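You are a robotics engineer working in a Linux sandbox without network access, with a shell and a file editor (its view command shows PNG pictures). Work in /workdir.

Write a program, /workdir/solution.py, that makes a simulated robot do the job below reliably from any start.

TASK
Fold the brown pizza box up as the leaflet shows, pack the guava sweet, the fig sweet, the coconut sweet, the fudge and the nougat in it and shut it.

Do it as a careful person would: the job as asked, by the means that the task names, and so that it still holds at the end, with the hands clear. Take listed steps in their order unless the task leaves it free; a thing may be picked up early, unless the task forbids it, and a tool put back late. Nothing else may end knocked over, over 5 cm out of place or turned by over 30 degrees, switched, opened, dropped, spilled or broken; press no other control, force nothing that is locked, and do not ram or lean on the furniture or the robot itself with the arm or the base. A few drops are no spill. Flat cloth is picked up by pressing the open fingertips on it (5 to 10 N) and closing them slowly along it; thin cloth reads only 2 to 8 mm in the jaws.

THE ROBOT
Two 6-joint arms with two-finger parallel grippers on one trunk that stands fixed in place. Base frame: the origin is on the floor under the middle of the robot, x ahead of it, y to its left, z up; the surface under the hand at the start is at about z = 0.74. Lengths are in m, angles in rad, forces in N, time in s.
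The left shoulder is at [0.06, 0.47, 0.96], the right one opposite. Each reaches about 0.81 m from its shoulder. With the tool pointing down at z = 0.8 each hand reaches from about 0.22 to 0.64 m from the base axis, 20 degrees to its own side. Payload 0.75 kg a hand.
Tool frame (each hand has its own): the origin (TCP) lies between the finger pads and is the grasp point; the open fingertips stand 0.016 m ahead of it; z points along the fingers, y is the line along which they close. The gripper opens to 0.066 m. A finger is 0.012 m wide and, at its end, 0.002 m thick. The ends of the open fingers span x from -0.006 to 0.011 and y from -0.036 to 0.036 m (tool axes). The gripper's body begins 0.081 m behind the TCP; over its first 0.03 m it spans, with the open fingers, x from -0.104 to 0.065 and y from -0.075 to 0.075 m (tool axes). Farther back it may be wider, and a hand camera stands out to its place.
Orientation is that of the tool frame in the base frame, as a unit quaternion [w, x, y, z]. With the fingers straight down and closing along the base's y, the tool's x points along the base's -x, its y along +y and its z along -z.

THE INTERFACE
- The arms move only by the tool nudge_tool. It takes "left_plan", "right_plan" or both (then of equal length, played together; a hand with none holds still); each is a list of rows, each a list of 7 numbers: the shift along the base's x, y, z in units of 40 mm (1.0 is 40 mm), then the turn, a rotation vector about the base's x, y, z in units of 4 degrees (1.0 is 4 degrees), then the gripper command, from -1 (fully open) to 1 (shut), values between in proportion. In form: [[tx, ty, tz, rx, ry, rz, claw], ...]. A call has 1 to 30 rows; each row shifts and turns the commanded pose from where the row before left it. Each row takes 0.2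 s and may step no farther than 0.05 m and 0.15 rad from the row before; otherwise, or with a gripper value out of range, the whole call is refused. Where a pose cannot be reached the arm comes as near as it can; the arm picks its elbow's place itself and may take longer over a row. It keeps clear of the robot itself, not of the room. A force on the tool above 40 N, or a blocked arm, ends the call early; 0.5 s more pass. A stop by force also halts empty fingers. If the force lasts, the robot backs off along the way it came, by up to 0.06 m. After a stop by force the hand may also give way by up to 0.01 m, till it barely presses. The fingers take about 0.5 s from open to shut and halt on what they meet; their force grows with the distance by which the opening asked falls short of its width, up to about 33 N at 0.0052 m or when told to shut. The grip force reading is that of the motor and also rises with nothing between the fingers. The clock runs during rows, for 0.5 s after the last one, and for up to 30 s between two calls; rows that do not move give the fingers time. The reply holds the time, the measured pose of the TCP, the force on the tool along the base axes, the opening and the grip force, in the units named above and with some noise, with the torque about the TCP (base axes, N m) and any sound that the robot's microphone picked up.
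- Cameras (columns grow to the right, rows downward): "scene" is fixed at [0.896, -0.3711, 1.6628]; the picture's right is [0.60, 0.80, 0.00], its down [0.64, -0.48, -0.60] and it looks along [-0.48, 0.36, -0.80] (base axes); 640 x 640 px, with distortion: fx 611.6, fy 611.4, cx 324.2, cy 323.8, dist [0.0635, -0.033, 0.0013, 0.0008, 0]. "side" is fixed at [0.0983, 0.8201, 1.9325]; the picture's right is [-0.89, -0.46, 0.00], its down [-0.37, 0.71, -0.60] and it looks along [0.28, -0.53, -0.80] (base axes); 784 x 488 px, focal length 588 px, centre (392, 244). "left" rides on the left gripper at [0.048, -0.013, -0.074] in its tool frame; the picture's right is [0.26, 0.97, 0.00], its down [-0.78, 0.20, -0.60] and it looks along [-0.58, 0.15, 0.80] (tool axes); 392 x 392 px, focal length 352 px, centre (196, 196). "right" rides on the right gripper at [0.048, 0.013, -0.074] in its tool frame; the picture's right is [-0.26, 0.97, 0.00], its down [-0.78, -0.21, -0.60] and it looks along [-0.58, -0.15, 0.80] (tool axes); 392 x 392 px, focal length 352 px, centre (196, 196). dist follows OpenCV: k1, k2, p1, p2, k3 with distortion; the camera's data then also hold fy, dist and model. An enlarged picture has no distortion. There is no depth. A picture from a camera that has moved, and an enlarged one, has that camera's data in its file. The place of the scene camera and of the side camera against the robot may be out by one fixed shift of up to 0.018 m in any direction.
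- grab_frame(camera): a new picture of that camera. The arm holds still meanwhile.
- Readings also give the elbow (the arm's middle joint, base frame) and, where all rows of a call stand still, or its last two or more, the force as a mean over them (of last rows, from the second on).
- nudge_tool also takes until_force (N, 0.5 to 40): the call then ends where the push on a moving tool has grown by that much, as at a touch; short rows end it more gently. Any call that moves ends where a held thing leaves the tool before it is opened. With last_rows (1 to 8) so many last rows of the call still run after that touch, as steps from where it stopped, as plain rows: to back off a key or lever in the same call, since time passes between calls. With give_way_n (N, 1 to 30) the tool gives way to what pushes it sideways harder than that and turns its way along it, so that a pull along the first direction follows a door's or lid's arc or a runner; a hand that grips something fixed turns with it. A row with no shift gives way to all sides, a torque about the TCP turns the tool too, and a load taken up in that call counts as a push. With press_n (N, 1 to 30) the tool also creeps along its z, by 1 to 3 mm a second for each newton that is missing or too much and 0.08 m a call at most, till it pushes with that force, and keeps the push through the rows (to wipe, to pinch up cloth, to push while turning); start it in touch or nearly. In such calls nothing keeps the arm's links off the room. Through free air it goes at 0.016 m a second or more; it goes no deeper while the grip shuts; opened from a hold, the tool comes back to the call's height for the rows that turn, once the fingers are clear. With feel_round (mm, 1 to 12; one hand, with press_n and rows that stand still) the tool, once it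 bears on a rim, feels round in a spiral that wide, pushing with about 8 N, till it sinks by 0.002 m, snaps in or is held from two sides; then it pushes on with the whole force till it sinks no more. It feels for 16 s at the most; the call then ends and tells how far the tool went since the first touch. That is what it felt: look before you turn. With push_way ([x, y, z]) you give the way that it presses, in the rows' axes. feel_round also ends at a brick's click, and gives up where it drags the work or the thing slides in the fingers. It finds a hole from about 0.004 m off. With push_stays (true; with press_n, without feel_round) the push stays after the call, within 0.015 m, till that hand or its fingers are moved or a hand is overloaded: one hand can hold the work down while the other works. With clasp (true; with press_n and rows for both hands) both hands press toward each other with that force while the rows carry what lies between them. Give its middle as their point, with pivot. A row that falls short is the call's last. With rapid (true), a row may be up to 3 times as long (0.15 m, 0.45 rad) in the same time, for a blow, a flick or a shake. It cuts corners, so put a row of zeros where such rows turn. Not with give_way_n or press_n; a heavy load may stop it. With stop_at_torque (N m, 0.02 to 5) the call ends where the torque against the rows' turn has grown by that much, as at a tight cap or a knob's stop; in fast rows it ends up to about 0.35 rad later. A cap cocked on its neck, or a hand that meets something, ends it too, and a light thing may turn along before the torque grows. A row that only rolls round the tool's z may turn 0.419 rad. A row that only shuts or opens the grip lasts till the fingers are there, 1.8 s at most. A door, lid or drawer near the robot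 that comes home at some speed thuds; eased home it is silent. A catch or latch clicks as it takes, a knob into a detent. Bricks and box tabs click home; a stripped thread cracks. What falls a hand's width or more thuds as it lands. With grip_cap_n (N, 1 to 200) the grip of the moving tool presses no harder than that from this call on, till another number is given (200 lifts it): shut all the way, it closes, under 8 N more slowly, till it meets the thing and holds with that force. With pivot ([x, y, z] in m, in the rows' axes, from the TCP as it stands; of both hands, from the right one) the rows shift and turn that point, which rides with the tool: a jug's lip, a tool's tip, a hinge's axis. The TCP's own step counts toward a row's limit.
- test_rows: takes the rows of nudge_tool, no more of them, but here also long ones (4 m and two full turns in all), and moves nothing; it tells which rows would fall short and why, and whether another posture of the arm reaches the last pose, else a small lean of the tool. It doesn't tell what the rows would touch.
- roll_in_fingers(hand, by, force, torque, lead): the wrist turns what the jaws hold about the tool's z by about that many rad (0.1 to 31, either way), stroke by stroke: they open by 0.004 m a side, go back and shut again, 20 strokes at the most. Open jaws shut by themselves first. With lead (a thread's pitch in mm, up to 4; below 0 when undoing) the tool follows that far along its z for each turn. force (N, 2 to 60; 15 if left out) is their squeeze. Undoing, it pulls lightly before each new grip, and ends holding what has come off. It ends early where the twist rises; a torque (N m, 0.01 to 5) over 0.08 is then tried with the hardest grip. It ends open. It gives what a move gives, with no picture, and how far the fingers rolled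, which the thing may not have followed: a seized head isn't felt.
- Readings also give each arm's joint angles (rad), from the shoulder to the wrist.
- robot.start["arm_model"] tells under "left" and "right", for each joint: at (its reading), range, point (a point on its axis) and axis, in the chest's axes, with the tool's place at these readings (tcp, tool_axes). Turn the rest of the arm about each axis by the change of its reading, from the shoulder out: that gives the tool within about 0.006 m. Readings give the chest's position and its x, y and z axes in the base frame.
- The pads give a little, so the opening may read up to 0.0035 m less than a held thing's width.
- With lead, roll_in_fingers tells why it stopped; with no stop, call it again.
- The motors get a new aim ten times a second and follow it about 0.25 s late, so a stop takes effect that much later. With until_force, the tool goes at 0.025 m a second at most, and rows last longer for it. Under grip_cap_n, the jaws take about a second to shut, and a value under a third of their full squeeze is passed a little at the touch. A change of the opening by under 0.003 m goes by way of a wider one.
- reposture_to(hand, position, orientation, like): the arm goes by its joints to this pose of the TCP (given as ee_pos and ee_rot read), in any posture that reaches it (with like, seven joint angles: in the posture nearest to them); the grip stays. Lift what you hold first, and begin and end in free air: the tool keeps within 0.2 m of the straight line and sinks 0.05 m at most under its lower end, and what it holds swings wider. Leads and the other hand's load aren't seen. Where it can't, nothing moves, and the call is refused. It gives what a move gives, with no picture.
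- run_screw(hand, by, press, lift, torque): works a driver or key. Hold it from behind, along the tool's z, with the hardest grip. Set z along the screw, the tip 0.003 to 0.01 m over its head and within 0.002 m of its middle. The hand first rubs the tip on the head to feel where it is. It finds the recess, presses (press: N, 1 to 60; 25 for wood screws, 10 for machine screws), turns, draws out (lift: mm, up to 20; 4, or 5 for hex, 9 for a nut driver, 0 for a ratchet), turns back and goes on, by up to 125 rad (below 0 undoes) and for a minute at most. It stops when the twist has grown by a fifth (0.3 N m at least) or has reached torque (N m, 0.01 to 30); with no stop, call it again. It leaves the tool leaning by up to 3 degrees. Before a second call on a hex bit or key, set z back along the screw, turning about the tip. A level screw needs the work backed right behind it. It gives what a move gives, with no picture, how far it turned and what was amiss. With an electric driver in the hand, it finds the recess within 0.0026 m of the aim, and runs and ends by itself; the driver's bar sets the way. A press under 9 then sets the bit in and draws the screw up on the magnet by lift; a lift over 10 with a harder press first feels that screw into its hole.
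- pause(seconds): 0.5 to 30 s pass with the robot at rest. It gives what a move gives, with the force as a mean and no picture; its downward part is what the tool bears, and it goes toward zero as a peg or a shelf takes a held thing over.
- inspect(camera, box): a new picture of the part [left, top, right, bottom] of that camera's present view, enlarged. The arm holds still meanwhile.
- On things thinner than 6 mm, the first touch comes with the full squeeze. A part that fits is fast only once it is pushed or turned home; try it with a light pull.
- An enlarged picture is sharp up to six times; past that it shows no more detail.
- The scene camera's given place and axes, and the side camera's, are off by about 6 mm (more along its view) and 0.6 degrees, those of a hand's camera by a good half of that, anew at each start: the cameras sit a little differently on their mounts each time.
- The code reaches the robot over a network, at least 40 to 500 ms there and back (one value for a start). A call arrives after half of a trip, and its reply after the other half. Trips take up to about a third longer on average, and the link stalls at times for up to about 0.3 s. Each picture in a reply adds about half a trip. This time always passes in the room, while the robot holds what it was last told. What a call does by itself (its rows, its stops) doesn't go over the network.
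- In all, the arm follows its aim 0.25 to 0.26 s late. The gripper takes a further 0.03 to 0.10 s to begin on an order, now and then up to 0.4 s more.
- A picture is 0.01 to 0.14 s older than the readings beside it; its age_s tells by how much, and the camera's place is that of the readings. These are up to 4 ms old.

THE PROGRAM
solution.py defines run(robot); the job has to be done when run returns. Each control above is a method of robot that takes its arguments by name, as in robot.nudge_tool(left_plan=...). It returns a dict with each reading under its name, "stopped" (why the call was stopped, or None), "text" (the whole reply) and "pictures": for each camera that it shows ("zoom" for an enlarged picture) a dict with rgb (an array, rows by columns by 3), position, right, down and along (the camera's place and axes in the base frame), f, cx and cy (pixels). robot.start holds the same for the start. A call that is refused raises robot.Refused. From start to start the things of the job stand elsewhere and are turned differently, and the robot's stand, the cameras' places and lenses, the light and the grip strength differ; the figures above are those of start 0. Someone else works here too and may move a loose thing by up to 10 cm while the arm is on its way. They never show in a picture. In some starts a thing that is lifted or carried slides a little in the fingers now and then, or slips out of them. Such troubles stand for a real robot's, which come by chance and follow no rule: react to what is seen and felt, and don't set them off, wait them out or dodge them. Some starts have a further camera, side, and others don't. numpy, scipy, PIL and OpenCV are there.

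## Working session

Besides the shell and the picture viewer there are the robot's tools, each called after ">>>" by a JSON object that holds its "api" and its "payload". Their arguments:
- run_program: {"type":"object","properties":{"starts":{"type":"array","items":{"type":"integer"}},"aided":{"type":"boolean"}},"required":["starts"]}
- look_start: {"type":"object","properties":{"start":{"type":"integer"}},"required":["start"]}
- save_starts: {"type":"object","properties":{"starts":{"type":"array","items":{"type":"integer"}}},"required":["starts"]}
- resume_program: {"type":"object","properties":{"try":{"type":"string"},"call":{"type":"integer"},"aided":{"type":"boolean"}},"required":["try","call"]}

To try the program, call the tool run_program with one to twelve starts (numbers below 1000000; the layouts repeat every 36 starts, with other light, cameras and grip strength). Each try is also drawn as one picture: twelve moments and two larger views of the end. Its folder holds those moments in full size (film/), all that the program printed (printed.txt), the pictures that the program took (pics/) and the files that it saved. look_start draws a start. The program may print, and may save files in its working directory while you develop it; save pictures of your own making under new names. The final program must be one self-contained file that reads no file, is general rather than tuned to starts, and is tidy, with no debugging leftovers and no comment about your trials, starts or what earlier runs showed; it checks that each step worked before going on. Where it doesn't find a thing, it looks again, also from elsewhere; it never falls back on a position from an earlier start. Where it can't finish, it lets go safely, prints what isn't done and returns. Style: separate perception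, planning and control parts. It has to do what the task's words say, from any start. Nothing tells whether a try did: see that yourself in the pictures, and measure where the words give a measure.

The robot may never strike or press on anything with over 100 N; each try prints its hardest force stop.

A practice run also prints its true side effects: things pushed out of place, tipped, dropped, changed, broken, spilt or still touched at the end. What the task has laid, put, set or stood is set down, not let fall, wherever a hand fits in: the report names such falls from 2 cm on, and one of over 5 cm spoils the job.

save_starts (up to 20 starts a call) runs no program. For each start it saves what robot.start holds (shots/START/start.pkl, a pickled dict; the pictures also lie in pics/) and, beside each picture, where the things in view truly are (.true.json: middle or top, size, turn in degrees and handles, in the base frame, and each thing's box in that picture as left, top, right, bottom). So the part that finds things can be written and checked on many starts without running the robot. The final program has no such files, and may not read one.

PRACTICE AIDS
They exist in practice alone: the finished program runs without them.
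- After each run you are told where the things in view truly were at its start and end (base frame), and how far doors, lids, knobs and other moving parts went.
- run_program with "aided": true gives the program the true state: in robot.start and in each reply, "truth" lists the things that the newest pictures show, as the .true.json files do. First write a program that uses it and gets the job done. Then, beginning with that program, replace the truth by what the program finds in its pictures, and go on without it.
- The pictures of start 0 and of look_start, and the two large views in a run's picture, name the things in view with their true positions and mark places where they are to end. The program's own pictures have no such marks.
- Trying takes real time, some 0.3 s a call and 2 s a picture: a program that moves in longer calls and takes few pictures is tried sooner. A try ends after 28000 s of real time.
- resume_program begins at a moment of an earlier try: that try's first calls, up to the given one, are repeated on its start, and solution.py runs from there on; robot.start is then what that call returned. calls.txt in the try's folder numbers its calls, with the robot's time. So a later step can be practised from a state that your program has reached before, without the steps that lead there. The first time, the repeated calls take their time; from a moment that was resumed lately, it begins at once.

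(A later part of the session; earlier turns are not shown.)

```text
truly, at the start (base frame, m): brown pizza box middle [0.353, 0.018, 0.741], turned -175.0 degrees; guava sweet middle [0.437, 0.332, 0.753], turned -98.0 degrees; brown pizza box inside top [0.354, 0.016, 0.743], turned -175.0 degrees; fig sweet middle [0.282, 0.295, 0.754], turned -110.0 degrees; coconut sweet middle [0.567, 0.115, 0.751], turned 30.0 degrees; fudge middle [0.405, -0.527, 0.752], turned -48.0 degrees; nougat middle [0.372, -0.44, 0.752], turned -179.0 degrees; brown pizza box front wall middle [0.342, 0.138, 0.741], turned to -0.0 degrees (shut 90.0, open 0.0); brown pizza box wall top middle [0.34, 0.165, 0.741], turned to -0.0 degrees (shut 90.0, open 0.0); brown pizza box inner wall middle [0.337, 0.192, 0.741], turned to 0.0 degrees (shut 90.0, open 0.0); brown pizza box right front ear middle [0.227, 0.129, 0.741], turned to -0.0 degrees (shut 90.0, open 0.0); brown pizza box left front ear middle [0.457, 0.15, 0.741], turned to -0.0 degrees (shut 90.0, open 0.0); brown pizza box right side middle [0.238, 0.007, 0.741], turned to 0.0 degrees (shut 90.0, open 0.0); brown pizza box lid middle [0.375, -0.218, 0.741], turned to 0.0 degrees (shut 90.0, open 0.0); brown pizza box left side middle [0.469, 0.028, 0.741], turned to 0.0 degrees (shut 90.0, open 0.0); brown pizza box right lid wing middle [0.27, -0.231, 0.741], turned to 0.0 degrees (shut 90.0, open 0.0)
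truly, at the end (base frame, m): brown pizza box middle [0.354, 0.028, 0.741], turned -178.0 degrees; guava sweet middle [0.31, 0.066, 0.756], turned 3.0 degrees; brown pizza box inside top [0.354, 0.026, 0.743], turned -178.0 degrees; fig sweet middle [0.392, 0.07, 0.757], turned -177.0 degrees; coconut sweet middle [0.354, 0.021, 0.754], turned 3.0 degrees; fudge middle [0.4, -0.025, 0.755], turned 2.0 degrees; nougat middle [0.316, -0.031, 0.755], turned -177.0 degrees; brown pizza box lid flap middle [0.364, -0.248, 0.886], turned to 58.7 degrees (shut 90.0, open 0.0); brown pizza box right lid wing middle [0.278, -0.177, 0.821], turned to 101.1 degrees (shut 90.0, open 0.0); brown pizza box lid middle [0.362, -0.184, 0.805], turned to 40.2 degrees (shut 90.0, open 0.0); brown pizza box left lid wing middle [0.445, -0.171, 0.821], turned to 100.7 degrees (shut 90.0, open 0.0); brown pizza box wall top middle [0.35, 0.121, 0.79], turned to 88.8 degrees (shut 90.0, open 0.0); brown pizza box front wall middle [0.35, 0.125, 0.766], turned to 89.4 degrees (shut 90.0, open 0.0); brown pizza box right front ear middle [0.288, 0.119, 0.766], turned to 89.6 degrees (shut 90.0, open 0.0); brown pizza box inner wall middle [0.351, 0.118, 0.766], turned to 90.4 degrees (shut 90.0, open 0.0); brown pizza box left front ear middle [0.413, 0.124, 0.766], turned to 89.6 degrees (shut 90.0, open 0.0)
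truly, parts that move: brown pizza box front wall turns from 90 (shut) to 0 (open) degrees: -0 at the start, -0.2 to 90.7 on the way, 89.4 at the end; brown pizza box wall top turns from 90 (shut) to 0 (open) degrees: -0 at the start, -0 to 97.1 on the way, 88.8 at the end; brown pizza box inner wall turns from 90 (shut) to 0 (open) degrees: 0 at the start, 0 to 109.6 on the way, 90.4 at the end; brown pizza box right front ear turns from 90 (shut) to 0 (open) degrees: -0 at the start, -38.8 to 162.8 on the way, 89.6 at the end; brown pizza box left front ear turns from 90 (shut) to 0 (open) degrees: -0 at the start, -65.7 to 163 on the way, 89.6 at the end; brown pizza box right side turns from 90 (shut) to 0 (open) degrees: 0 at the start, 0 to 149.3 on the way, 89.3 at the end; brown pizza box lid turns from 90 (shut) to 0 (open) degrees: 0 at the start, -0.2 to 51.5 on the way, 40.2 at the end; brown pizza box left side turns from 90 (shut) to 0 (open) degrees: 0 at the start, 0 to 157 on the way, 89.1 at the end
Stopped: the lid did not stay in place
Not done: shut the box

start 197: the program ran to its end; ended at 1105 s after 493 calls; force stops 0; side effects: none; picture: runs/063_start197/film.png
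truly, at the start (base frame, m): brown pizza box middle [0.432, 0.068, 0.741], turned -179.0 degrees; guava sweet middle [0.323, 0.336, 0.753], turned -68.0 degrees; brown pizza box inside top [0.432, 0.066, 0.743], turned -179.0 degrees; fig sweet middle [0.67, 0.281, 0.754], turned 24.0 degrees; coconut sweet middle [0.441, 0.438, 0.751], turned 33.0 degrees; fudge middle [0.42, -0.486, 0.752], turned 167.0 degrees; nougat middle [0.561, -0.375, 0.752], turned -139.0 degrees; brown pizza box front wall middle [0.429, 0.189, 0.741], turned to -0.0 degrees (shut 90.0, open 0.0); brown pizza box wall top middle [0.429, 0.216, 0.741], turned to -0.0 degrees (shut 90.0, open 0.0); brown pizza box right back ear middle [0.319, -0.055, 0.741], turned to 0.0 degrees (shut 90.0, open 0.0); brown pizza box right front ear middle [0.314, 0.188, 0.741], turned to -0.0 degrees (shut 90.0, open 0.0); brown pizza box inner wall middle [0.428, 0.243, 0.741], turned to 0.0 degrees (shut 90.0, open 0.0); brown pizza box right lid wing middle [0.331, -0.174, 0.741], turned to 0.0 degrees (shut 90.0, open 0.0); brown pizza box back wall middle [0.434, -0.053, 0.741], turned to -0.0 degrees (shut 90.0, open 0.0); brown pizza box right side middle [0.316, 0.065, 0.741], turned to 0.0 degrees (shut 90.0, open 0.0); brown pizza box lid middle [0.437, -0.168, 0.741], turned to 0.0 degrees (shut 90.0, open 0.0)
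truly, at the end (base frame, m): brown pizza box middle [0.374, 0.018, 0.741], turned -180.0 degrees; guava sweet middle [0.333, 0.06, 0.756], turned 1.0 degrees; brown pizza box inside top [0.374, 0.016, 0.743], turned -180.0 degrees; fig sweet middle [0.414, 0.059, 0.757], turned 0.0 degrees; coconut sweet middle [0.374, 0.011, 0.754], turned 0.0 degrees; nougat middle [0.33, -0.039, 0.755], turned -179.0 degrees; brown pizza box wall top middle [0.374, 0.111, 0.789], turned to 94.8 degrees (shut 90.0, open 0.0); brown pizza box right front ear middle [0.312, 0.111, 0.766], turned to 89.6 degrees (shut 90.0, open 0.0); brown pizza box front wall middle [0.374, 0.115, 0.766], turned to 89.4 degrees (shut 90.0, open 0.0); brown pizza box inner wall middle [0.374, 0.107, 0.765], turned to 84.3 degrees (shut 90.0, open 0.0); brown pizza box lid flap middle [0.374, 0.103, 0.763], turned to 85.2 degrees (shut 90.0, open 0.0); brown pizza box left front ear middle [0.436, 0.111, 0.766], turned to 89.6 degrees (shut 90.0, open 0.0); brown pizza box right back ear middle [0.31, -0.076, 0.765], turned to 89.4 degrees (shut 90.0, open 0.0); brown pizza box back wall middle [0.374, -0.08, 0.766], turned to 87.6 degrees (shut 90.0, open 0.0); brown pizza box left back ear middle [0.439, -0.076, 0.765], turned to 89.4 degrees (shut 90.0, open 0.0); brown pizza box lid middle [0.374, 0.011, 0.786], turned to 94.5 degrees (shut 90.0, open 0.0)
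truly, parts that move: brown pizza box front wall turns from 90 (shut) to 0 (open) degrees: -0 at the start, -0.3 to 90.6 on the way, 89.4 at the end; brown pizza box wall top turns from 90 (shut) to 0 (open) degrees: -0 at the start, -0 to 97.4 on the way, 94.8 at the end; brown pizza box right back ear turns from 90 (shut) to 0 (open) degrees: 0 at the start, -53.4 to 164.4 on the way, 89.4 at the end; brown pizza box right front ear turns from 90 (shut) to 0 (open) degrees: -0 at the start, -53.5 to 166.7 on the way, 89.6 at the end; brown pizza box inner wall turns from 90 (shut) to 0 (open) degrees: 0 at the start, 0 to 109.1 on the way, 84.3 at the end; brown pizza box right lid wing turns from 90 (shut) to 0 (open) degrees: 0 at the start, 0 to 172 on the way, 99.8 at the end; brown pizza box back wall turns from 90 (shut) to 0 (open) degrees: -0 at the start, -0.4 to 90.5 on the way, 87.6 at the end; brown pizza box right side turns from 90 (shut) to 0 (open) degrees: 0 at the start, 0 to 153 on the way, 90 at the end

start 201: the program crashed; ended at 895 s after 438 calls; force stops 1, the hardest at 40 N; side effects: none; picture: runs/063_start201/film.png
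truly, at the start (base frame, m): brown pizza box middle [0.378, 0.045, 0.741], turned 177.0 degrees; guava sweet middle [0.395, 0.319, 0.753], turned 160.0 degrees; brown pizza box inside top [0.378, 0.043, 0.743], turned 177.0 degrees; fig sweet middle [0.641, 0.31, 0.754], turned 119.0 degrees; coconut sweet middle [0.6, 0.223, 0.751], turned 162.0 degrees; fudge middle [0.326, -0.485, 0.752], turned -142.0 degrees; nougat middle [0.581, -0.479, 0.752], turned 166.0 degrees; brown pizza box back wall middle [0.372, -0.076, 0.741], turned to -0.0 degrees (shut 90.0, open 0.0); brown pizza box lid middle [0.366, -0.191, 0.741], turned to 0.0 degrees (shut 90.0, open 0.0); brown pizza box right back ear middle [0.256, -0.07, 0.741], turned to 0.0 degrees (shut 90.0, open 0.0); brown pizza box right lid wing middle [0.26, -0.189, 0.741], turned to 0.0 degrees (shut 90.0, open 0.0); brown pizza box left lid wing middle [0.471, -0.2, 0.741], turned to 0.0 degrees (shut 90.0, open 0.0); brown pizza box left back ear middle [0.487, -0.081, 0.741], turned to 0.0 degrees (shut 90.0, open 0.0); brown pizza box lid flap middle [0.36, -0.302, 0.741], turned to 0.0 degrees (shut 90.0, open 0.0); brown pizza box right side middle [0.262, 0.05, 0.741], turned to 0.0 degrees (shut 90.0, open 0.0); brown pizza box left side middle [0.493, 0.039, 0.741], turned to 0.0 degrees (shut 90.0, open 0.0)
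truly, at the end (base frame, m): brown pizza box middle [0.349, 0.029, 0.741], turned -178.0 degrees; guava sweet middle [0.306, 0.073, 0.756], turned -178.0 degrees; brown pizza box inside top [0.349, 0.027, 0.743], turned -178.0 degrees; fig sweet middle [0.39, 0.074, 0.757], turned -178.0 degrees; coconut sweet middle [0.351, 0.021, 0.754], turned -178.0 degrees; fudge middle [0.394, -0.024, 0.755], turned -179.0 degrees; nougat middle [0.312, -0.026, 0.755], turned -177.0 degrees; brown pizza box right back ear middle [0.288, -0.068, 0.765], turned to 87.5 degrees (shut 90.0, open 0.0); brown pizza box right side middle [0.257, 0.025, 0.766], turned to 90.0 degrees (shut 90.0, open 0.0); brown pizza box back wall middle [0.353, -0.092, 0.742], turned to 0.0 degrees (shut 90.0, open 0.0); brown pizza box left back ear middle [0.417, -0.064, 0.766], turned to 85.5 degrees (shut 90.0, open 0.0); brown pizza box right front ear middle [0.283, 0.12, 0.765], turned to 89.6 degrees (shut 90.0, open 0.0); brown pizza box wall top middle [0.345, 0.122, 0.79], turned to 89.4 degrees (shut 90.0, open 0.0); brown pizza box inner wall middle [0.345, 0.118, 0.766], turned to 89.7 degrees (shut 90.0, open 0.0); brown pizza box front wall middle [0.345, 0.126, 0.766], turned to 89.4 degrees (shut 90.0, open 0.0); brown pizza box left side middle [0.44, 0.032, 0.766], turned to 89.6 degrees (shut 90.0, open 0.0)
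truly, parts that move: brown pizza box back wall turns from 90 (shut) to 0 (open) degrees: -0 at the start, -0.4 to 3.2 on the way, 0 at the end; brown pizza box lid turns from 90 (shut) to 0 (open) degrees: 0 at the start, -0.1 to 0.4 on the way, -0 at the end; brown pizza box right back ear turns from 90 (shut) to 0 (open) degrees: 0 at the start, -51.9 to 163.3 on the way, 87.5 at the end; brown pizza box right lid wing turns from 90 (shut) to 0 (open) degrees: 0 at the start, 0 to 168.6 on the way, 97.8 at the end; brown pizza box left lid wing turns from 90 (shut) to 0 (open) degrees: 0 at the start, 0 to 172 on the way, 100.8 at the end; brown pizza box left back ear turns from 90 (shut) to 0 (open) degrees: 0 at the start, -37.6 to 161.1 on the way, 85.5 at the end; brown pizza box lid flap turns from 90 (shut) to 0 (open) degrees: 0 at the start, 0 to 108.6 on the way, 56.4 at the end; brown pizza box right side turns from 90 (shut) to 0 (open) degrees: 0 at the start, 0 to 152.7 on the way, 90 at the end
Traceback (most recent call last):
  File "solution.py", line 2257, in run
    job.run()
    ~~~~~~~^^
  File "solution.py", line 1681, in run
    self.pack(steps[-2:])
    ~~~~~~~~~^^^^^^^^^^^^
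  File "solution.py", line 2244, in pack
    self.attempt(lambda: self.pack_one(name, step))
    ~~~~~~~~~~~~^^^^^^^^^^^^^^^^^^^^^^^^^^^^^^^^^^^
  File "solution.py", line 1711, in attempt
    work()
    ~~~~^^
  File "solution.py", line 2244, in <lambda>
    self.attempt(lambda: self.pack_one(name, step))
                         ~~~~~~~~~~~~~^^^^^^^^^^^^
  File "solution.py", line 2230, in pack_one
    self.carry(name, grip, self.room.parking(sweet, grip, self.box, others) if grip.tilt or grip.across == 0
    ~~~~~~~~~~^^^^^^^^^^^^^^^^^^^^^^^^^^^^^^^^^^^^^^^^^^^^^^^^^^^^^^^^^^^^^^^^^^^^^^^^^^^^^^^^^^^^^^^^^^^^^^
  File "solution.py", line 2212, in carry
    sweet = find_sweet(self.views_from({grip.hand: grip.lookout(placed).raised(0.02)}, 0), name, self.box, placed.foot)
  File "solution.py", line 699, in find_sweet
    sweet, quality = fit_sweet(showing, Sweet(name, foot, 0, size[list(order)]))
                     ~~~~~~~~~^^^^^^^^^^^^^^^^^^^^^^^^^^^^^^^^^^^^^^^^^^^^^^^^^^
  File "solution.py", line 673, in fit_sweet
    sums, areas = zip(*(image.within(sweet, 3) for image in images))
    ^^^^^^^^^^^
ValueError: not enough values to unpack (expected 2, got 0)

start 202: the program ran to its end; ended at 1305 s after 643 calls; force stops 6, the hardest at 40 N; side effects: none; picture: runs/063_start202/film.png
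truly, at the start (base frame, m): brown pizza box middle [0.456, -0.03, 0.741], turned -1.0 degrees; guava sweet middle [0.456, 0.425, 0.753], turned 20.0 degrees; brown pizza box inside top [0.456, -0.029, 0.743], turned -1.0 degrees; fig sweet middle [0.546, 0.395, 0.754], turned -4.0 degrees; coconut sweet middle [0.667, 0.387, 0.751], turned -156.0 degrees; fudge middle [0.468, -0.298, 0.752], turned -172.0 degrees; nougat middle [0.333, -0.395, 0.752], turned 121.0 degrees; brown pizza box left back ear middle [0.343, 0.092, 0.741], turned to 0.0 degrees (shut 90.0, open 0.0); brown pizza box left lid wing middle [0.355, 0.211, 0.741], turned to 0.0 degrees (shut 90.0, open 0.0); brown pizza box left side middle [0.34, -0.028, 0.741], turned to 0.0 degrees (shut 90.0, open 0.0); brown pizza box left front ear middle [0.338, -0.15, 0.741], turned to -0.0 degrees (shut 90.0, open 0.0); brown pizza box lid middle [0.461, 0.206, 0.741], turned to 0.0 degrees (shut 90.0, open 0.0); brown pizza box back wall middle [0.458, 0.091, 0.741], turned to -0.0 degrees (shut 90.0, open 0.0); brown pizza box front wall middle [0.453, -0.151, 0.741], turned to -0.0 degrees (shut 90.0, open 0.0); brown pizza box lid flap middle [0.463, 0.317, 0.741], turned to 0.0 degrees (shut 90.0, open 0.0); brown pizza box wall top middle [0.453, -0.178, 0.741], turned to -0.0 degrees (shut 90.0, open 0.0)
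truly, at the end (base frame, m): brown pizza box middle [0.359, -0.025, 0.741], turned -1.0 degrees; guava sweet middle [0.319, 0.029, 0.756], turned -1.0 degrees; brown pizza box inside top [0.359, -0.023, 0.743], turned -1.0 degrees; fig sweet middle [0.403, 0.025, 0.757], turned -1.0 degrees; coconut sweet middle [0.362, -0.021, 0.754], turned 180.0 degrees; fudge middle [0.401, -0.069, 0.755], turned 180.0 degrees; nougat middle [0.319, -0.069, 0.755], turned 179.0 degrees; brown pizza box wall top middle [0.358, -0.119, 0.79], turned to 88.9 degrees (shut 90.0, open 0.0); brown pizza box front wall middle [0.358, -0.122, 0.766], turned to 89.4 degrees (shut 90.0, open 0.0); brown pizza box left front ear middle [0.295, -0.117, 0.766], turned to 89.6 degrees (shut 90.0, open 0.0); brown pizza box inner wall middle [0.358, -0.115, 0.766], turned to 90.3 degrees (shut 90.0, open 0.0); brown pizza box lid flap middle [0.358, -0.111, 0.763], turned to 87.2 degrees (shut 90.0, open 0.0); brown pizza box right front ear middle [0.42, -0.119, 0.766], turned to 89.6 degrees (shut 90.0, open 0.0); brown pizza box back wall middle [0.361, 0.072, 0.766], turned to 89.2 degrees (shut 90.0, open 0.0); brown pizza box left back ear middle [0.296, 0.069, 0.766], turned to 89.5 degrees (shut 90.0, open 0.0); brown pizza box right back ear middle [0.425, 0.067, 0.766], turned to 89.5 degrees (shut 90.0, open 0.0)
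truly, parts that move: brown pizza box left back ear turns from 90 (shut) to 0 (open) degrees: 0 at the start, -43 to 162.6 on the way, 89.5 at the end; brown pizza box left lid wing turns from 90 (shut) to 0 (open) degrees: 0 at the start, 0 to 169.9 on the way, 98.2 at the end; brown pizza box left side turns from 90 (shut) to 0 (open) degrees: 0 at the start, 0 to 150.4 on the way, 89.4 at the end; brown pizza box left front ear turns from 90 (shut) to 0 (open) degrees: -0 at the start, -43 to 161.7 on the way, 89.6 at the end; brown pizza box lid turns from 90 (shut) to 0 (open) degrees: 0 at the start, -1.3 to 92.8 on the way, 92.8 at the end; brown pizza box back wall turns from 90 (shut) to 0 (open) degrees: -0 at the start, -0.7 to 90.5 on the way, 89.2 at the end; brown pizza box front wall turns from 90 (shut) to 0 (open) degrees: -0 at the start, -0.3 to 90.9 on the way, 89.4 at the end; brown pizza box lid flap turns from 90 (shut) to 0 (open) degrees: 0 at the start, 0 to 121.4 on the way, 87.2 at the end
```

```bash
cd /workdir; ls runs/063_start183 runs/063_start194; ls src; cat S.sh; tail -30 runs/063_start183/printed.txt; echo ------; tail -30 runs/063_start194/printed.txt
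```

```text
runs/063_start183:
calls.txt
film
film.png
pics
printed.txt
solution.py

runs/063_start194:
calls.txt
film
film.png
pics
printed.txt
solution.py
a_base.py
b_box.py
c_vision.py
d_plan.py
d_steps.py
e_control.py
f_job.py
g_main.py
S="src/a_base.py src/b_box.py src/c_vision.py src/d_plan.py src/d_steps.py src/e_control.py src/f_job.py"; D="$S exp/dev.py exp/watch.py exp/trace.py"
Stopped: the lid did not stay in place
Not done: shut the box
------
Stopped: the lid did not stay in place
Not done: shut the box
```

```bash
cd /workdir; grep -n "def lift_lid" src/f_job.py; sed -n '/def lift_lid/,$p' src/f_job.py; echo -------; sed -n '/def lid_lift_path/,$p' src/d_plan.py
```

```text
367:    def lift_lid(self, step):
    def lift_lid(self, step):
        """Raises the lid by its flap, so that its end stays high enough for the fingers to get behind it."""
        arm, now = self.arms[step.hand], lid_angle(self.box)
        self.approach(arm, lid_lift_path(self.box, arm.name, [now])[0].but(gap=0.03).backed(0.035), 0.1)
        up, down = (lid_lift_path(self.box, arm.name, angles) for angles in (between(now, 70, 4), between(70, 26, 8)))
        self.hands.move(arm, up[0].but(gap=0.03), step=0.012)
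        self.hands.play({arm: up[:1]}, grip_cap_n=10)
        self.hands.persist(arm, up + up[-1:] * 12 + down)
        free = arm.goal.but(gap=0.04)
        self.hands.play({arm: [free] * 3 + through(free, [free.backed(0.04)], 0.015)}, grip_cap_n=FULL_GRIP, wait=0)
        self.box = lid_at(self.box, 18)

    def back_front(self, step):
        arm, stop = self.arms[step.holder], backing(self.box, step.holder)
        self.arrive(arm, stop.backed(0.02), 0.1)
        self.hands.move(arm, stop, step=0.01)

    def swing_lid(self, step):
        """One hand pushes the lid nearly shut and lets it spring back, so that it stays about upright."""
        arm, now = self.arms[step.hand], lid_angle(self.box)
        path = lid_swing_path(self.box, arm.name, np.r_[between(now - 4, step.AJAR, 5), [step.AJAR] * 4, between(step.AJAR, 75, 12)])
        first, last = (pose.but(tip=pose.tip + self.box.way(0, 0.03, 0), push=NO_PUSH) for pose in (path[0], path[-1]))
        self.back_front(step)
        self.arrive(arm, first, first.tip[2] - TABLE + 0.08)
        self.box = self.box.changed(lid_state(50, 28))
        self.hands.play({arm: through(first, path[:1], 0.01) + path + through(path[-1], [last, last.raised(0.03)])}, wait=0)

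    def hold_ajar(self, step):
        """The open rear hand brings the lid down until it is ajar; gives the way by which that hand came."""
        arm, first = self.arms[step.hand], min(lid_angle(self.box), 100) - 5
        path = [fork_pose(self.box, arm.name, degrees) for degrees in between(first, step.AJAR, 4)]
        outside = path[0].but(tip=path[0].tip + self.box.way(0, 0.045 + 0.11 * np.cos(first * DEG), 0), push=NO_PUSH)
        self.back_front(step)
        self.arrive(arm, outside, 0.26)
        self.hands.play({arm: through(outside, path[:1], 0.015) + path})
        self.box = lid_at(self.box, step.AJAR)
        return [outside] + path

    def push_flap_in(self, front, rear):
        """The front hand pushes the flap in and the lid down, while the rear hand backs the box."""
        tuck = tuck_path(self.box, front.name)
        self.hands.move(front, tuck[0].backed(0.015))
        self.hands.settle(front)
        tuck, forwards = through(front.goal, tuck[:1], 0.006) + tuck, self.box.way(0, -1, 0)
        backs = [rear.goal.but(push=rear.goal.push + forwards * max(-pose.push @ forwards, 0)) for pose in tuck]
        self.box = lid_at(self.box, 180)
        self.hands.play({front: tuck, rear: backs}, wait=8)
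        self.hands.move(front, tuck[-1].raised(0.002), tuck[-1].backed(0.13), step=0.02, wait=0)

    def tuck_flap(self, step):
        """The rear hand holds the lid ajar, and the front hand tucks the flap in once it has seen just where that is."""
        rear, front, hands = self.arms[step.hand], self.arms[step.holder], self.hands
        upright, way_in = self.box, self.hold_ajar(step)
        hands.move(front, front.goal.backed(0.06), flap_lookout(self.box, front.name))
        views = [hands.view(front)]
        self.box = measure(views, self.box, step.ajar_choices())
        if share(views, self.box) > 0.3:
            self.push_flap_in(front, rear)
        else:
            self.box = upright
        hands.play({rear: [pose.but(push=NO_PUSH) for pose in way_in[:0:-2]] + through(way_in[1], way_in[:1])}, wait=0)

    def press_lid(self, step):
        front, rear = self.arms[step.holder], self.arms[step.hand]
        pose = lid_press_pose(self.box, front.name)
        self.hands.go({front: pose.raised(0.04), rear: watching(self.box, rear.name, 0, step.watch, step.height)}, 0.12)
        self.hands.move(front, pose.raised(0.002), pose, step=0.006, wait=10)
        self.box = lid_at(self.box, 180)
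        self.hands.move(front, pose.raised(0.002), pose.raised(0.04), step=0.01, wait=0)

    def shut_lid(self, step):
        stage = np.searchsorted([11, 58, 165], lid_angle(self.box))
        (self.lift_lid, self.swing_lid, self.tuck_flap, self.press_lid)[stage](step)

    # the sweets

    def others(self, name):
        return [sweet for sweet in self.sweets.values() if sweet.name != name]

    def search(self, name):
        """Looks for a sweet all over the table and in the box, from ever more places."""
        views = []
        for aside, height in ((0.07, 200), (0.0, 260)):
            views += self.scan(aside)
            over_box = self.views_from({hand: watching(self.box, hand, 0, y, height, 0) for hand, y in zip(hands_for(self.box), (-40, 80))}, 0.2)
            sweet = find_sweet(views, name, self.box) or find_sweet(over_box, name, self.box)
            if sweet:
                break
        sweet = sweet or find_sweet([Picture(self.robot.grab_frame(camera='scene')['pictures']['scene'])], name, self.box)
        if not sweet:
            raise Setback(f'the {name} is not in sight')
        self.sweets[name] = sweet

    def sight(self, name):
        """Brings a hand over a sweet and finds it exactly; gives the grip for it."""
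        for _ in range(5):
            if name not in self.sweets:
                self.search(name)
            known = self.sweets[name]
            grip = self.room.grip_for(known, self.box, self.others(name), self.failed[name])
            arm = self.arms[grip.hand]
            goals = {other: standby(other.name) for other in self.arms.values() if other is not arm}
            try:
                self.hands.go({**goals, arm: arm.nearest(grip.lookout(known), REACH)}, 0.1, grip_cap_n=FULL_GRIP)
            except Short:
                self.failed[name].append(grip)
                del self.sweets[name]
                raise
            self.hands.settle(arm)
            views = [self.hands.view(arm)]
            sweet = find_sweet(views, name, self.box, known.foot)
            if not sweet:
                views += self.views_from({arm.name: arm.goal.raised(0.13)}, 0)
                sweet = find_sweet(views, name, self.box, known.foot)
            if not sweet:
                del self.sweets[name]
                continue
            self.sweets[name] = sweet
            if len(views) == 1 and np.linalg.norm(sweet.foot - known.foot) < 0.02 and abs(np.sin(sweet.yaw - known.yaw)) < 0.3:
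                return grip
        raise Setback(f'the {name} was not found')

    def take(self, name, grip):
        arm, sweet = self.arms[grip.hand], self.sweets[name]
        pose = grip.pose(sweet)
        over = pose.backed(0.02).raised(0.012)
        self.hands.play({arm: arm.travel(arm.goal, over, 0.025)})
        self.hands.settle(arm)
        self.hands.move(arm, pose, step=0.01)
        if arm.pose().tip[2] - pose.tip[2] > 0.009:
            raise Setback('a finger stands on the sweet')
        self.hands.play({arm: [pose.but(gap=0.0)]}, grip_cap_n=SOFT_GRIP, wait=0)
        if abs(arm.opening - sweet.size[grip.across]) > 0.006:
            self.hands.play({arm: [pose] * 2}, wait=0)
            raise Setback('the jaws have missed the sweet')

    def follow_box(self, grip, placed):
        """While a sweet waits over its place in the tray, the free hand sees whether the box has moved; gives the place anew."""
        arm, free = sorted(self.arms.values(), key=lambda each: each.name != grip.hand)
        self.hands.go({arm: grip.pose(placed).but(gap=0.0).raised(0.07), free: free.nearest(sentry(self.box, free.name))}, 0.075)
        views = [self.hands.view(free)]
        box = self.measured(views)
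        moved = placed.moved(box.point(*self.box.local(placed.foot)), placed.yaw + box['yaw'] - self.box['yaw'])
        if np.linalg.norm(moved.foot - placed.foot) < 0.008 or share(views, box) < max(0.42, share(views, self.box) + 0.1):
            return placed
        self.box = box
        return moved

    def put(self, grip, target):
        """Carries the held sweet to a place and sets it down there, or else back where it came from."""
        arm = self.arms[grip.hand]
        for tries in range(4):
            placed = target if tries < 3 else self.sweets[target.name]
            try:
                if Pack.holds(self.box, placed):
                    placed = target = self.follow_box(grip, placed)
                pose = grip.pose(placed).but(gap=0.0)
                self.hands.go({arm: pose.raised(0.035)}, 0.075)
                self.hands.settle(arm)
                self.hands.move(arm, pose, step=0.008)
                break
            except Slip:
                raise
            except Setback:
                self.hands.regain(0.02, keep=arm)
        if arm.opening < placed.size[grip.across] - 0.012:
            raise Slip('the sweet is gone')
        free = arm.goal.but(gap=min(arm.opening + 0.008, OPEN))
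        self.hands.play({arm: [free] * 3 + through(free, [free.raised(0.015), free.raised(0.06)], 0.015)}, wait=0)
        self.sweets[placed.name] = placed

    def carry(self, name, grip, target):
        """Takes a sweet to a place, and notes where it is then seen to lie if that is elsewhere."""
        try:
            self.take(name, grip)
        except Short:
            self.failed[name].append(grip)
            raise
        self.failed[name], grip = [], grip._replace(flip=False)
        try:
            self.put(grip, target)
        except Slip:
            self.sweets[name] = target.moved([*self.arms[grip.hand].pose().tip[:2], TABLE], target.yaw)
            raise
        placed = self.sweets[name]
        sweet = find_sweet(self.views_from({grip.hand: grip.lookout(placed).raised(0.02)}, 0), name, self.box, placed.foot)
        if sweet and np.linalg.norm(sweet.foot - placed.foot) > 0.012:
            self.sweets[name] = sweet

    def park(self, name):
        def work():
            grip = self.sight(name)
            self.carry(name, grip, self.room.parking(self.sweets[name], grip, self.box, self.others(name)))

        for _ in range(4):
            if self.attempt(work):
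                return

    def pack_one(self, name, step):
        """Packs a sweet, or first sets it down near its hand if it cannot be taken straight from above."""
        grip, others = self.sight(name), self.others(name)
        sweet, free = self.sweets[name], [each for each in step.places(self.box, grip.hand) if each not in self.packed.values()]
        if step.place_of(self.box, sweet) not in free:
            self.carry(name, grip, self.room.parking(sweet, grip, self.box, others) if grip.tilt or grip.across == 0
                       else sweet.moved(self.box.point(*free[0], 3), self.box['yaw']))
        place = step.place_of(self.box, self.sweets[name])
        if place in free:
            self.packed[name] = place

    def pack(self, steps):
        """Packs the sweets one by one, and sees to any again whose place turns out not to be in the tray."""
        step, self.box = steps[0], self.box.changed({'lid flap': FLAP_REST * DEG})
        for _ in range(3):
            self.attempt(lambda: self.make_ready(steps, 0.0))
            for name in SWEETS:
                for _ in range(5):
                    if name not in self.packed:
                        self.attempt(lambda: self.pack_one(name, step))
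            self.overview(step)
            self.packed = {name: place for name, place in self.packed.items() if step.holds(self.box, self.sweets[name])}
            if len(self.packed) == len(SWEETS):
                return

    def clear_hands(self):
        self.attempt(lambda: self.hands.go({arm: standby(hand) for hand, arm in self.arms.items()}, 0.15, grip_cap_n=FULL_GRIP))
-------
def lid_lift_path(box, hand, angles):
    """The fingers hold the lid's flap and raise the lid by it; the flap gives where the wrist can follow no farther."""
    path = []
    for degrees in angles:
        lean = np.clip(90 - degrees - FLAP_REST, -48, 32)
        state = lid_at(box, degrees).changed({'lid flap': (90 - degrees - lean) * DEG})
        tip = state.place([NAMES.index('lid flap')], np.array([[0, 348, 0]]) * MM)[0]
        path.append(Pose(tip, leaning(box, hand, (0, lean), (0, 1)), 0.0))
    return path


def lid_swing_path(box, hand, angles):
    """The shut fingers push the lid up and over from behind; they rub towards its end, which draws the back wall upright."""
    return [against(lid_at(box, degrees), 'lid', (0, np.interp(degrees, [20, 45, 150], [316, 298, 308])),
                    leaning(box, hand, (0, np.interp(degrees, [15, 40], [38, 45])), (1, 0)), force=1.0) for degrees in angles]


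def backing(box, hand):
    """The shut fingers against the outside of the front wall, which keep the box from sliding."""
    return against(box, 'front wall', (0, -126), leaning(box, hand, (0, -40), (0, 1)))


def fork_pose(box, hand, degrees):
    """The inner finger bears on the lid near its crease, and the outer one comes to stand behind the back wall."""
    state = lid_at(box, degrees)
    spots = np.array([(0, 136.5, -1.5), (0, 205, -1.5)]) * MM
    wall, lid = box.local(state.place([NAMES.index('back wall'), NAMES.index('lid')], spots))
    axes = leaning(box, hand, (0, min(np.arctan2(lid[2] - wall[2], wall[1] - lid[1]) / DEG, 52)), (0, 1))
    return against(state, 'lid', (0, 205), axes, OPEN, (finger_on(axes, box.way(0, -1, 0)),), np.interp(degrees, [90, 150], [0, 2.5]))


FLAP_GOAL = 110
FLAP_REST = set_after(FLAP_GOAL)


def lid_over(box, degrees, flap=FLAP_REST):
    """The box with its lid at this angle to the table, while the back wall stays as it is."""
    return box.changed({'lid': degrees * DEG - box['back wall'], 'lid flap': flap * DEG})


def tuck_pose(box, hand, lid, flap):
    """The outer finger holds the flap at an angle, and the inner one keeps the lid from springing up."""
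    axes = leaning(box, hand, (0, -40), (0, 1))
    return against(lid_over(box, lid, flap), 'lid flap', (0, 353.5), axes, 0.034, (finger_on(axes, box.way(0, -1, 0)),),
                   moment(162, flap, FLAP_REST) / 0.026)


def flap_lookout(box, hand):
    """A pose from which the camera sees the whole flap of a lid that is ajar."""
    pose = tuck_pose(box, hand, lid_angle(box), FLAP_REST).backed(0.075)
    return pose.but(tip=pose.tip + pose.axes[:, 0] * 0.06, gap=OPEN)


def lid_press_pose(box, hand, lid=180, gap=62, lean=20, force=8.0):
    """The inner finger presses on the lid, with the outer one in front of the box."""
    axes = leaning(box, hand, (0, -lean), (0, 1))
    return against(lid_over(box, lid), 'lid', (0, 297), axes, gap * MM, (finger_on(axes, box.way(0, 1, 0)),), force)


def tuck_path(box, hand):
    """Bends the flap in, lowers it behind the front wall, hands the lid over to the inner finger and presses it home."""
    lid = lid_angle(box)
    stops = [(lid, 15), (lid, FLAP_REST + 8), (max(lid, 162), 112), (167, 112), (170.5, 106)]
    path = [tuck_pose(box, hand, *state) for first, last, count in zip(stops, stops[1:], (8, 12, 6, 6))
            for state in np.linspace(first, last, count)[1:]]
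    path += through(path[-1], [lid_press_pose(box, hand, 171, *hold, 1.5) for hold in ((41, 29), (50, 24), (62, 20))], 0.006)
    return path + [lid_press_pose(box, hand, degrees, force=force) for degrees, force in zip(np.linspace(172, 180, 7), np.linspace(2, 8, 7))]


FRONT = ('front wall', 'wall top', 'inner wall')
RAISING = np.array([(4, 5, 12), (18, 9, 18), (40, 11, 21), (66, 11, 22), (88, 12, 22)], float)
# the three creases; how far from its crease a fingertip bears on the inner wall (mm), and how hard; the hand's lean
CREASING = np.array([(32, 3, 10, 7, 0, 38), (60, 5, 12, 7, 2, 34), (88, 7, 14, 7, 3, 30), (90, 16, 20, 7, 18, 30),
                     (90, 40, 22, 8, 14, 30)], float)
CATCHING = np.array([(90, 45, 22, 8, 13, 30), (90, 70, 26, 9, 12, 30), (90, 88, 32, 9.5, 12, 30), (90, 95, 42, 11, 12, 30)], float)
FOLDING = np.array([(90, 95, 40, 14, 9, 30), (90, 92, 40, 21, 6, 30), (90, 92, 45, 28, 4, 16), (90, 92, 54, 38, 3, 2)], float)
ASTRIDE = 32


def stages(table):
    return [[np.interp(stage, np.arange(len(table)), column) for column in table.T] for stage in np.arange(0, len(table) - 0.9, 0.25)]


def astride(box, hand, y, z, gap, lean, push=0.0):
    """A pose astride the front wall, given by its outer fingertip's place and the opening (mm)."""
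    axes = leaning(box, hand, (0, -lean), (0, 1))
    return Pose.at(box.point(0, y, z), axes, gap * MM, finger_on(axes, box.way(0, -1, 0)), push).but(finger=0.0)


def pinching_front(box, hand, z, push):
    return astride(box, hand, -98.3, z, 10, 0, push).but(gap=0.0)


def raise_front_path(box, hand):
    """The shut fingers slide under the edge of the front wall's strip, raise the strip and let it spring back."""
    flap, axes, path = Flap('wall top', 0, 'inner wall'), leaning(box, hand, (0, -30), (0, 1)), []
    inner = finger_on(axes, box.way(0, 1, 0))
    along_back = axes[:, 2] * np.cos(19.4 * DEG) - axes[:, 1] * inner * np.sin(19.4 * DEG)
    for angles in stages(RAISING):
        state = box.changed({name: max(angle * DEG, box[name]) for name, angle in zip(FRONT, angles)})
        if sum(state[name] for name in FRONT) < 80 * DEG:
            path.append(Pose(flap.at(box, *flap.edge(state)) + (along_back * 16 - axes[:, 1] * inner * 1.5) * MM, axes, 0.0))
        else:
            path.append(against(state, 'inner wall', (0, -181), axes, force=3.0))
    edge_out, edge_z = flap.edge(box)
    low = np.clip(edge_z - 9, 0.5, box.local(path[0].tip)[2])
    outside, under = (path[0].but(tip=flap.at(box, edge_out + offset, low)) for offset in (7, -7))
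    return [outside] + through(outside, [under, path[0]], 0.005) + path[1:] + path[-1:] * 4 + path[-3:5:-2]


def wipe_path(box, hand, table):
    """The inner fingertip pushes the raised strip over, close by the wall's top, whose crease is the stiffer one."""
    path = []
    for *creases, reach, force, lean in stages(table):
        state, axes = box.changed(dict(zip(FRONT, np.array(creases) * DEG))), leaning(box, hand, (0, -lean), (0, 1))
        inner = finger_on(axes, box.way(0, 1, 0))
        pose, finger = against(state, 'inner wall', (0, -151.5 - reach), axes, 0.0, (inner,), force), inner * ASTRIDE * MM / 2
        path.append(Pose(pose.tip - axes[:, 1] * finger, axes, ASTRIDE * MM, pose.push, finger))
    return path


def catch_path(box, hand, inwards):
    """The fingertip presses the strip straight down over the ears; a wall that is pushed against them would swing them in."""
    return [pose.but(tip=pose.tip + box.way(0, inwards * MM, 0), push=box.way(0, max(4.5 - row, 1.5), -np.linalg.norm(pose.push)))
            for row, pose in enumerate(wipe_path(box, hand, CATCHING))]


def gather_path(box, hand):
    """The outer finger brings a strip upright that has been folded before and has sprung back.

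    The opening changes in wide steps only, since the jaws make a small change by way of a wider opening."""
    first = astride(box, hand, -168, 20, 66, 38)
    path = [first] + through(first, [astride(box, hand, -118, 24, 66, 38), astride(box, hand, -99, 36, 66, 38)], 0.005)
    return path + [astride(box, hand, -99, 36, gap, 38) for gap in (56, 46, 39, ASTRIDE)]


def watching(box, hand, x, y, height=150, lean=5):
    """A pose from which a hand's camera looks along the box at a place of it."""
    side = 1 if hand == 'left' else -1
    axes = leaning(box, hand, (0, -lean if hand == hands_for(box)[0] else lean), (1, 0))
    along = axes @ [-0.58, side * 0.15, 0.8]
    eye = box.point(x, y, 15) + along * (height + 75) * MM / along[2]
    return Pose(eye - axes @ (np.array([0.048, -side * 0.013, -0.074]) - TIP), axes)


def hands_for(box):
    """The hand on the side of the box's front, and the one on the side of its lid."""
    return ('left', 'right') if box.way(0, -1, 0)[1] > 0 else ('right', 'left')


def looking_at(hand, target, height, heading, nod=0, tilt=0):
    """A pose with the tips at a height above the table, whose camera looks at a point.

    The heading counts from straight ahead towards the other arm; a nod makes the view steeper."""
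    side = 1 if hand == 'left' else -1
    ahead = turn(UP * -side * heading * DEG)[:, 0]
    axes = turn(cross(UP, ahead) * nod * DEG) @ turn(ahead * side * tilt * DEG) @ tool_frame(-UP, cross(UP, ahead))
    eye, along = axes @ (np.array([0.048, -side * 0.013, -0.074]) - TIP), axes @ [-0.58, side * 0.15, 0.8]
    return Pose(target - eye - along * (TABLE + height + eye[2] - target[2]) / -along[2], axes)


# place on the blank's front half and on its lid half (mm); height, heading, nod, tilt
SURVEY = [((0, -60), (0, 230), 0.17, 50, 15, 0), ((-90, -130), (-70, 280), 0.16, 0, 0, 18),
          ((80, -110), (80, 270), 0.14, 130, 10, -15), ((-90, -110), (-80, 150), 0.10, 90, 22, 15),
          ((90, 40), (90, 130), 0.11, 90, -15, -20), ((-60, -150), (-40, 320), 0.09, 20, 10, -18),
          ((-70, 20), (-70, 140), 0.09, 70, -10, 22), ((70, -120), (70, 280), 0.08, 100, 0, 0)]


def survey_poses(box, hand):
    """Poses from which a hand sees the flat blank with its joints turned in many ways, each on its own side."""
    side, poses = 1 if hand == 'left' else -1, []
    middle, in_front = box.point(0, 85, 0)[1], box.way(0, -1, 0)[1] * side > 0
    for front, back, *view in SURVEY:
        x, y = front if in_front else back
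        pose = looking_at(hand, box.point(x * -np.sign(box.way(1, 0, 0)[0]), y, 0), *view)
        tip = [np.clip(pose.tip[0], 0.27, 0.42), middle + side * max(side * (pose.tip[1] - middle), 0.14), pose.tip[2]]
        poses.append(pose.but(tip=tip))
    return poses


def scan_poses(hand, aside):
    """Poses from which a hand sees its half of the table, this far outwards from the usual ones."""
    side = 1 if hand == 'left' else -1
    return [looking_at(hand, UP * TABLE, 0.27, heading, nod).but(tip=[x, side * (y + aside), TABLE + 0.27])
            for x, y, heading, nod in ((0.3, 0.14, 15, 30), (0.42, 0.34, 30, 15), (0.42, 0.52, 15, 15), (0.3, 0.44, 70, 40))]


def sentry(box, hand):
    """A pose from which a hand sees the tray while the other one is over it."""
    return watching(box, hand, 0, 0 if hand == hands_for(box)[0] else 40, 220, 13)


def standby(hand):
    return looking_at(hand, UP * TABLE, 0.2, 40).but(tip=[0.32, 0.4 if hand == 'left' else -0.4, TABLE + 0.2])
```

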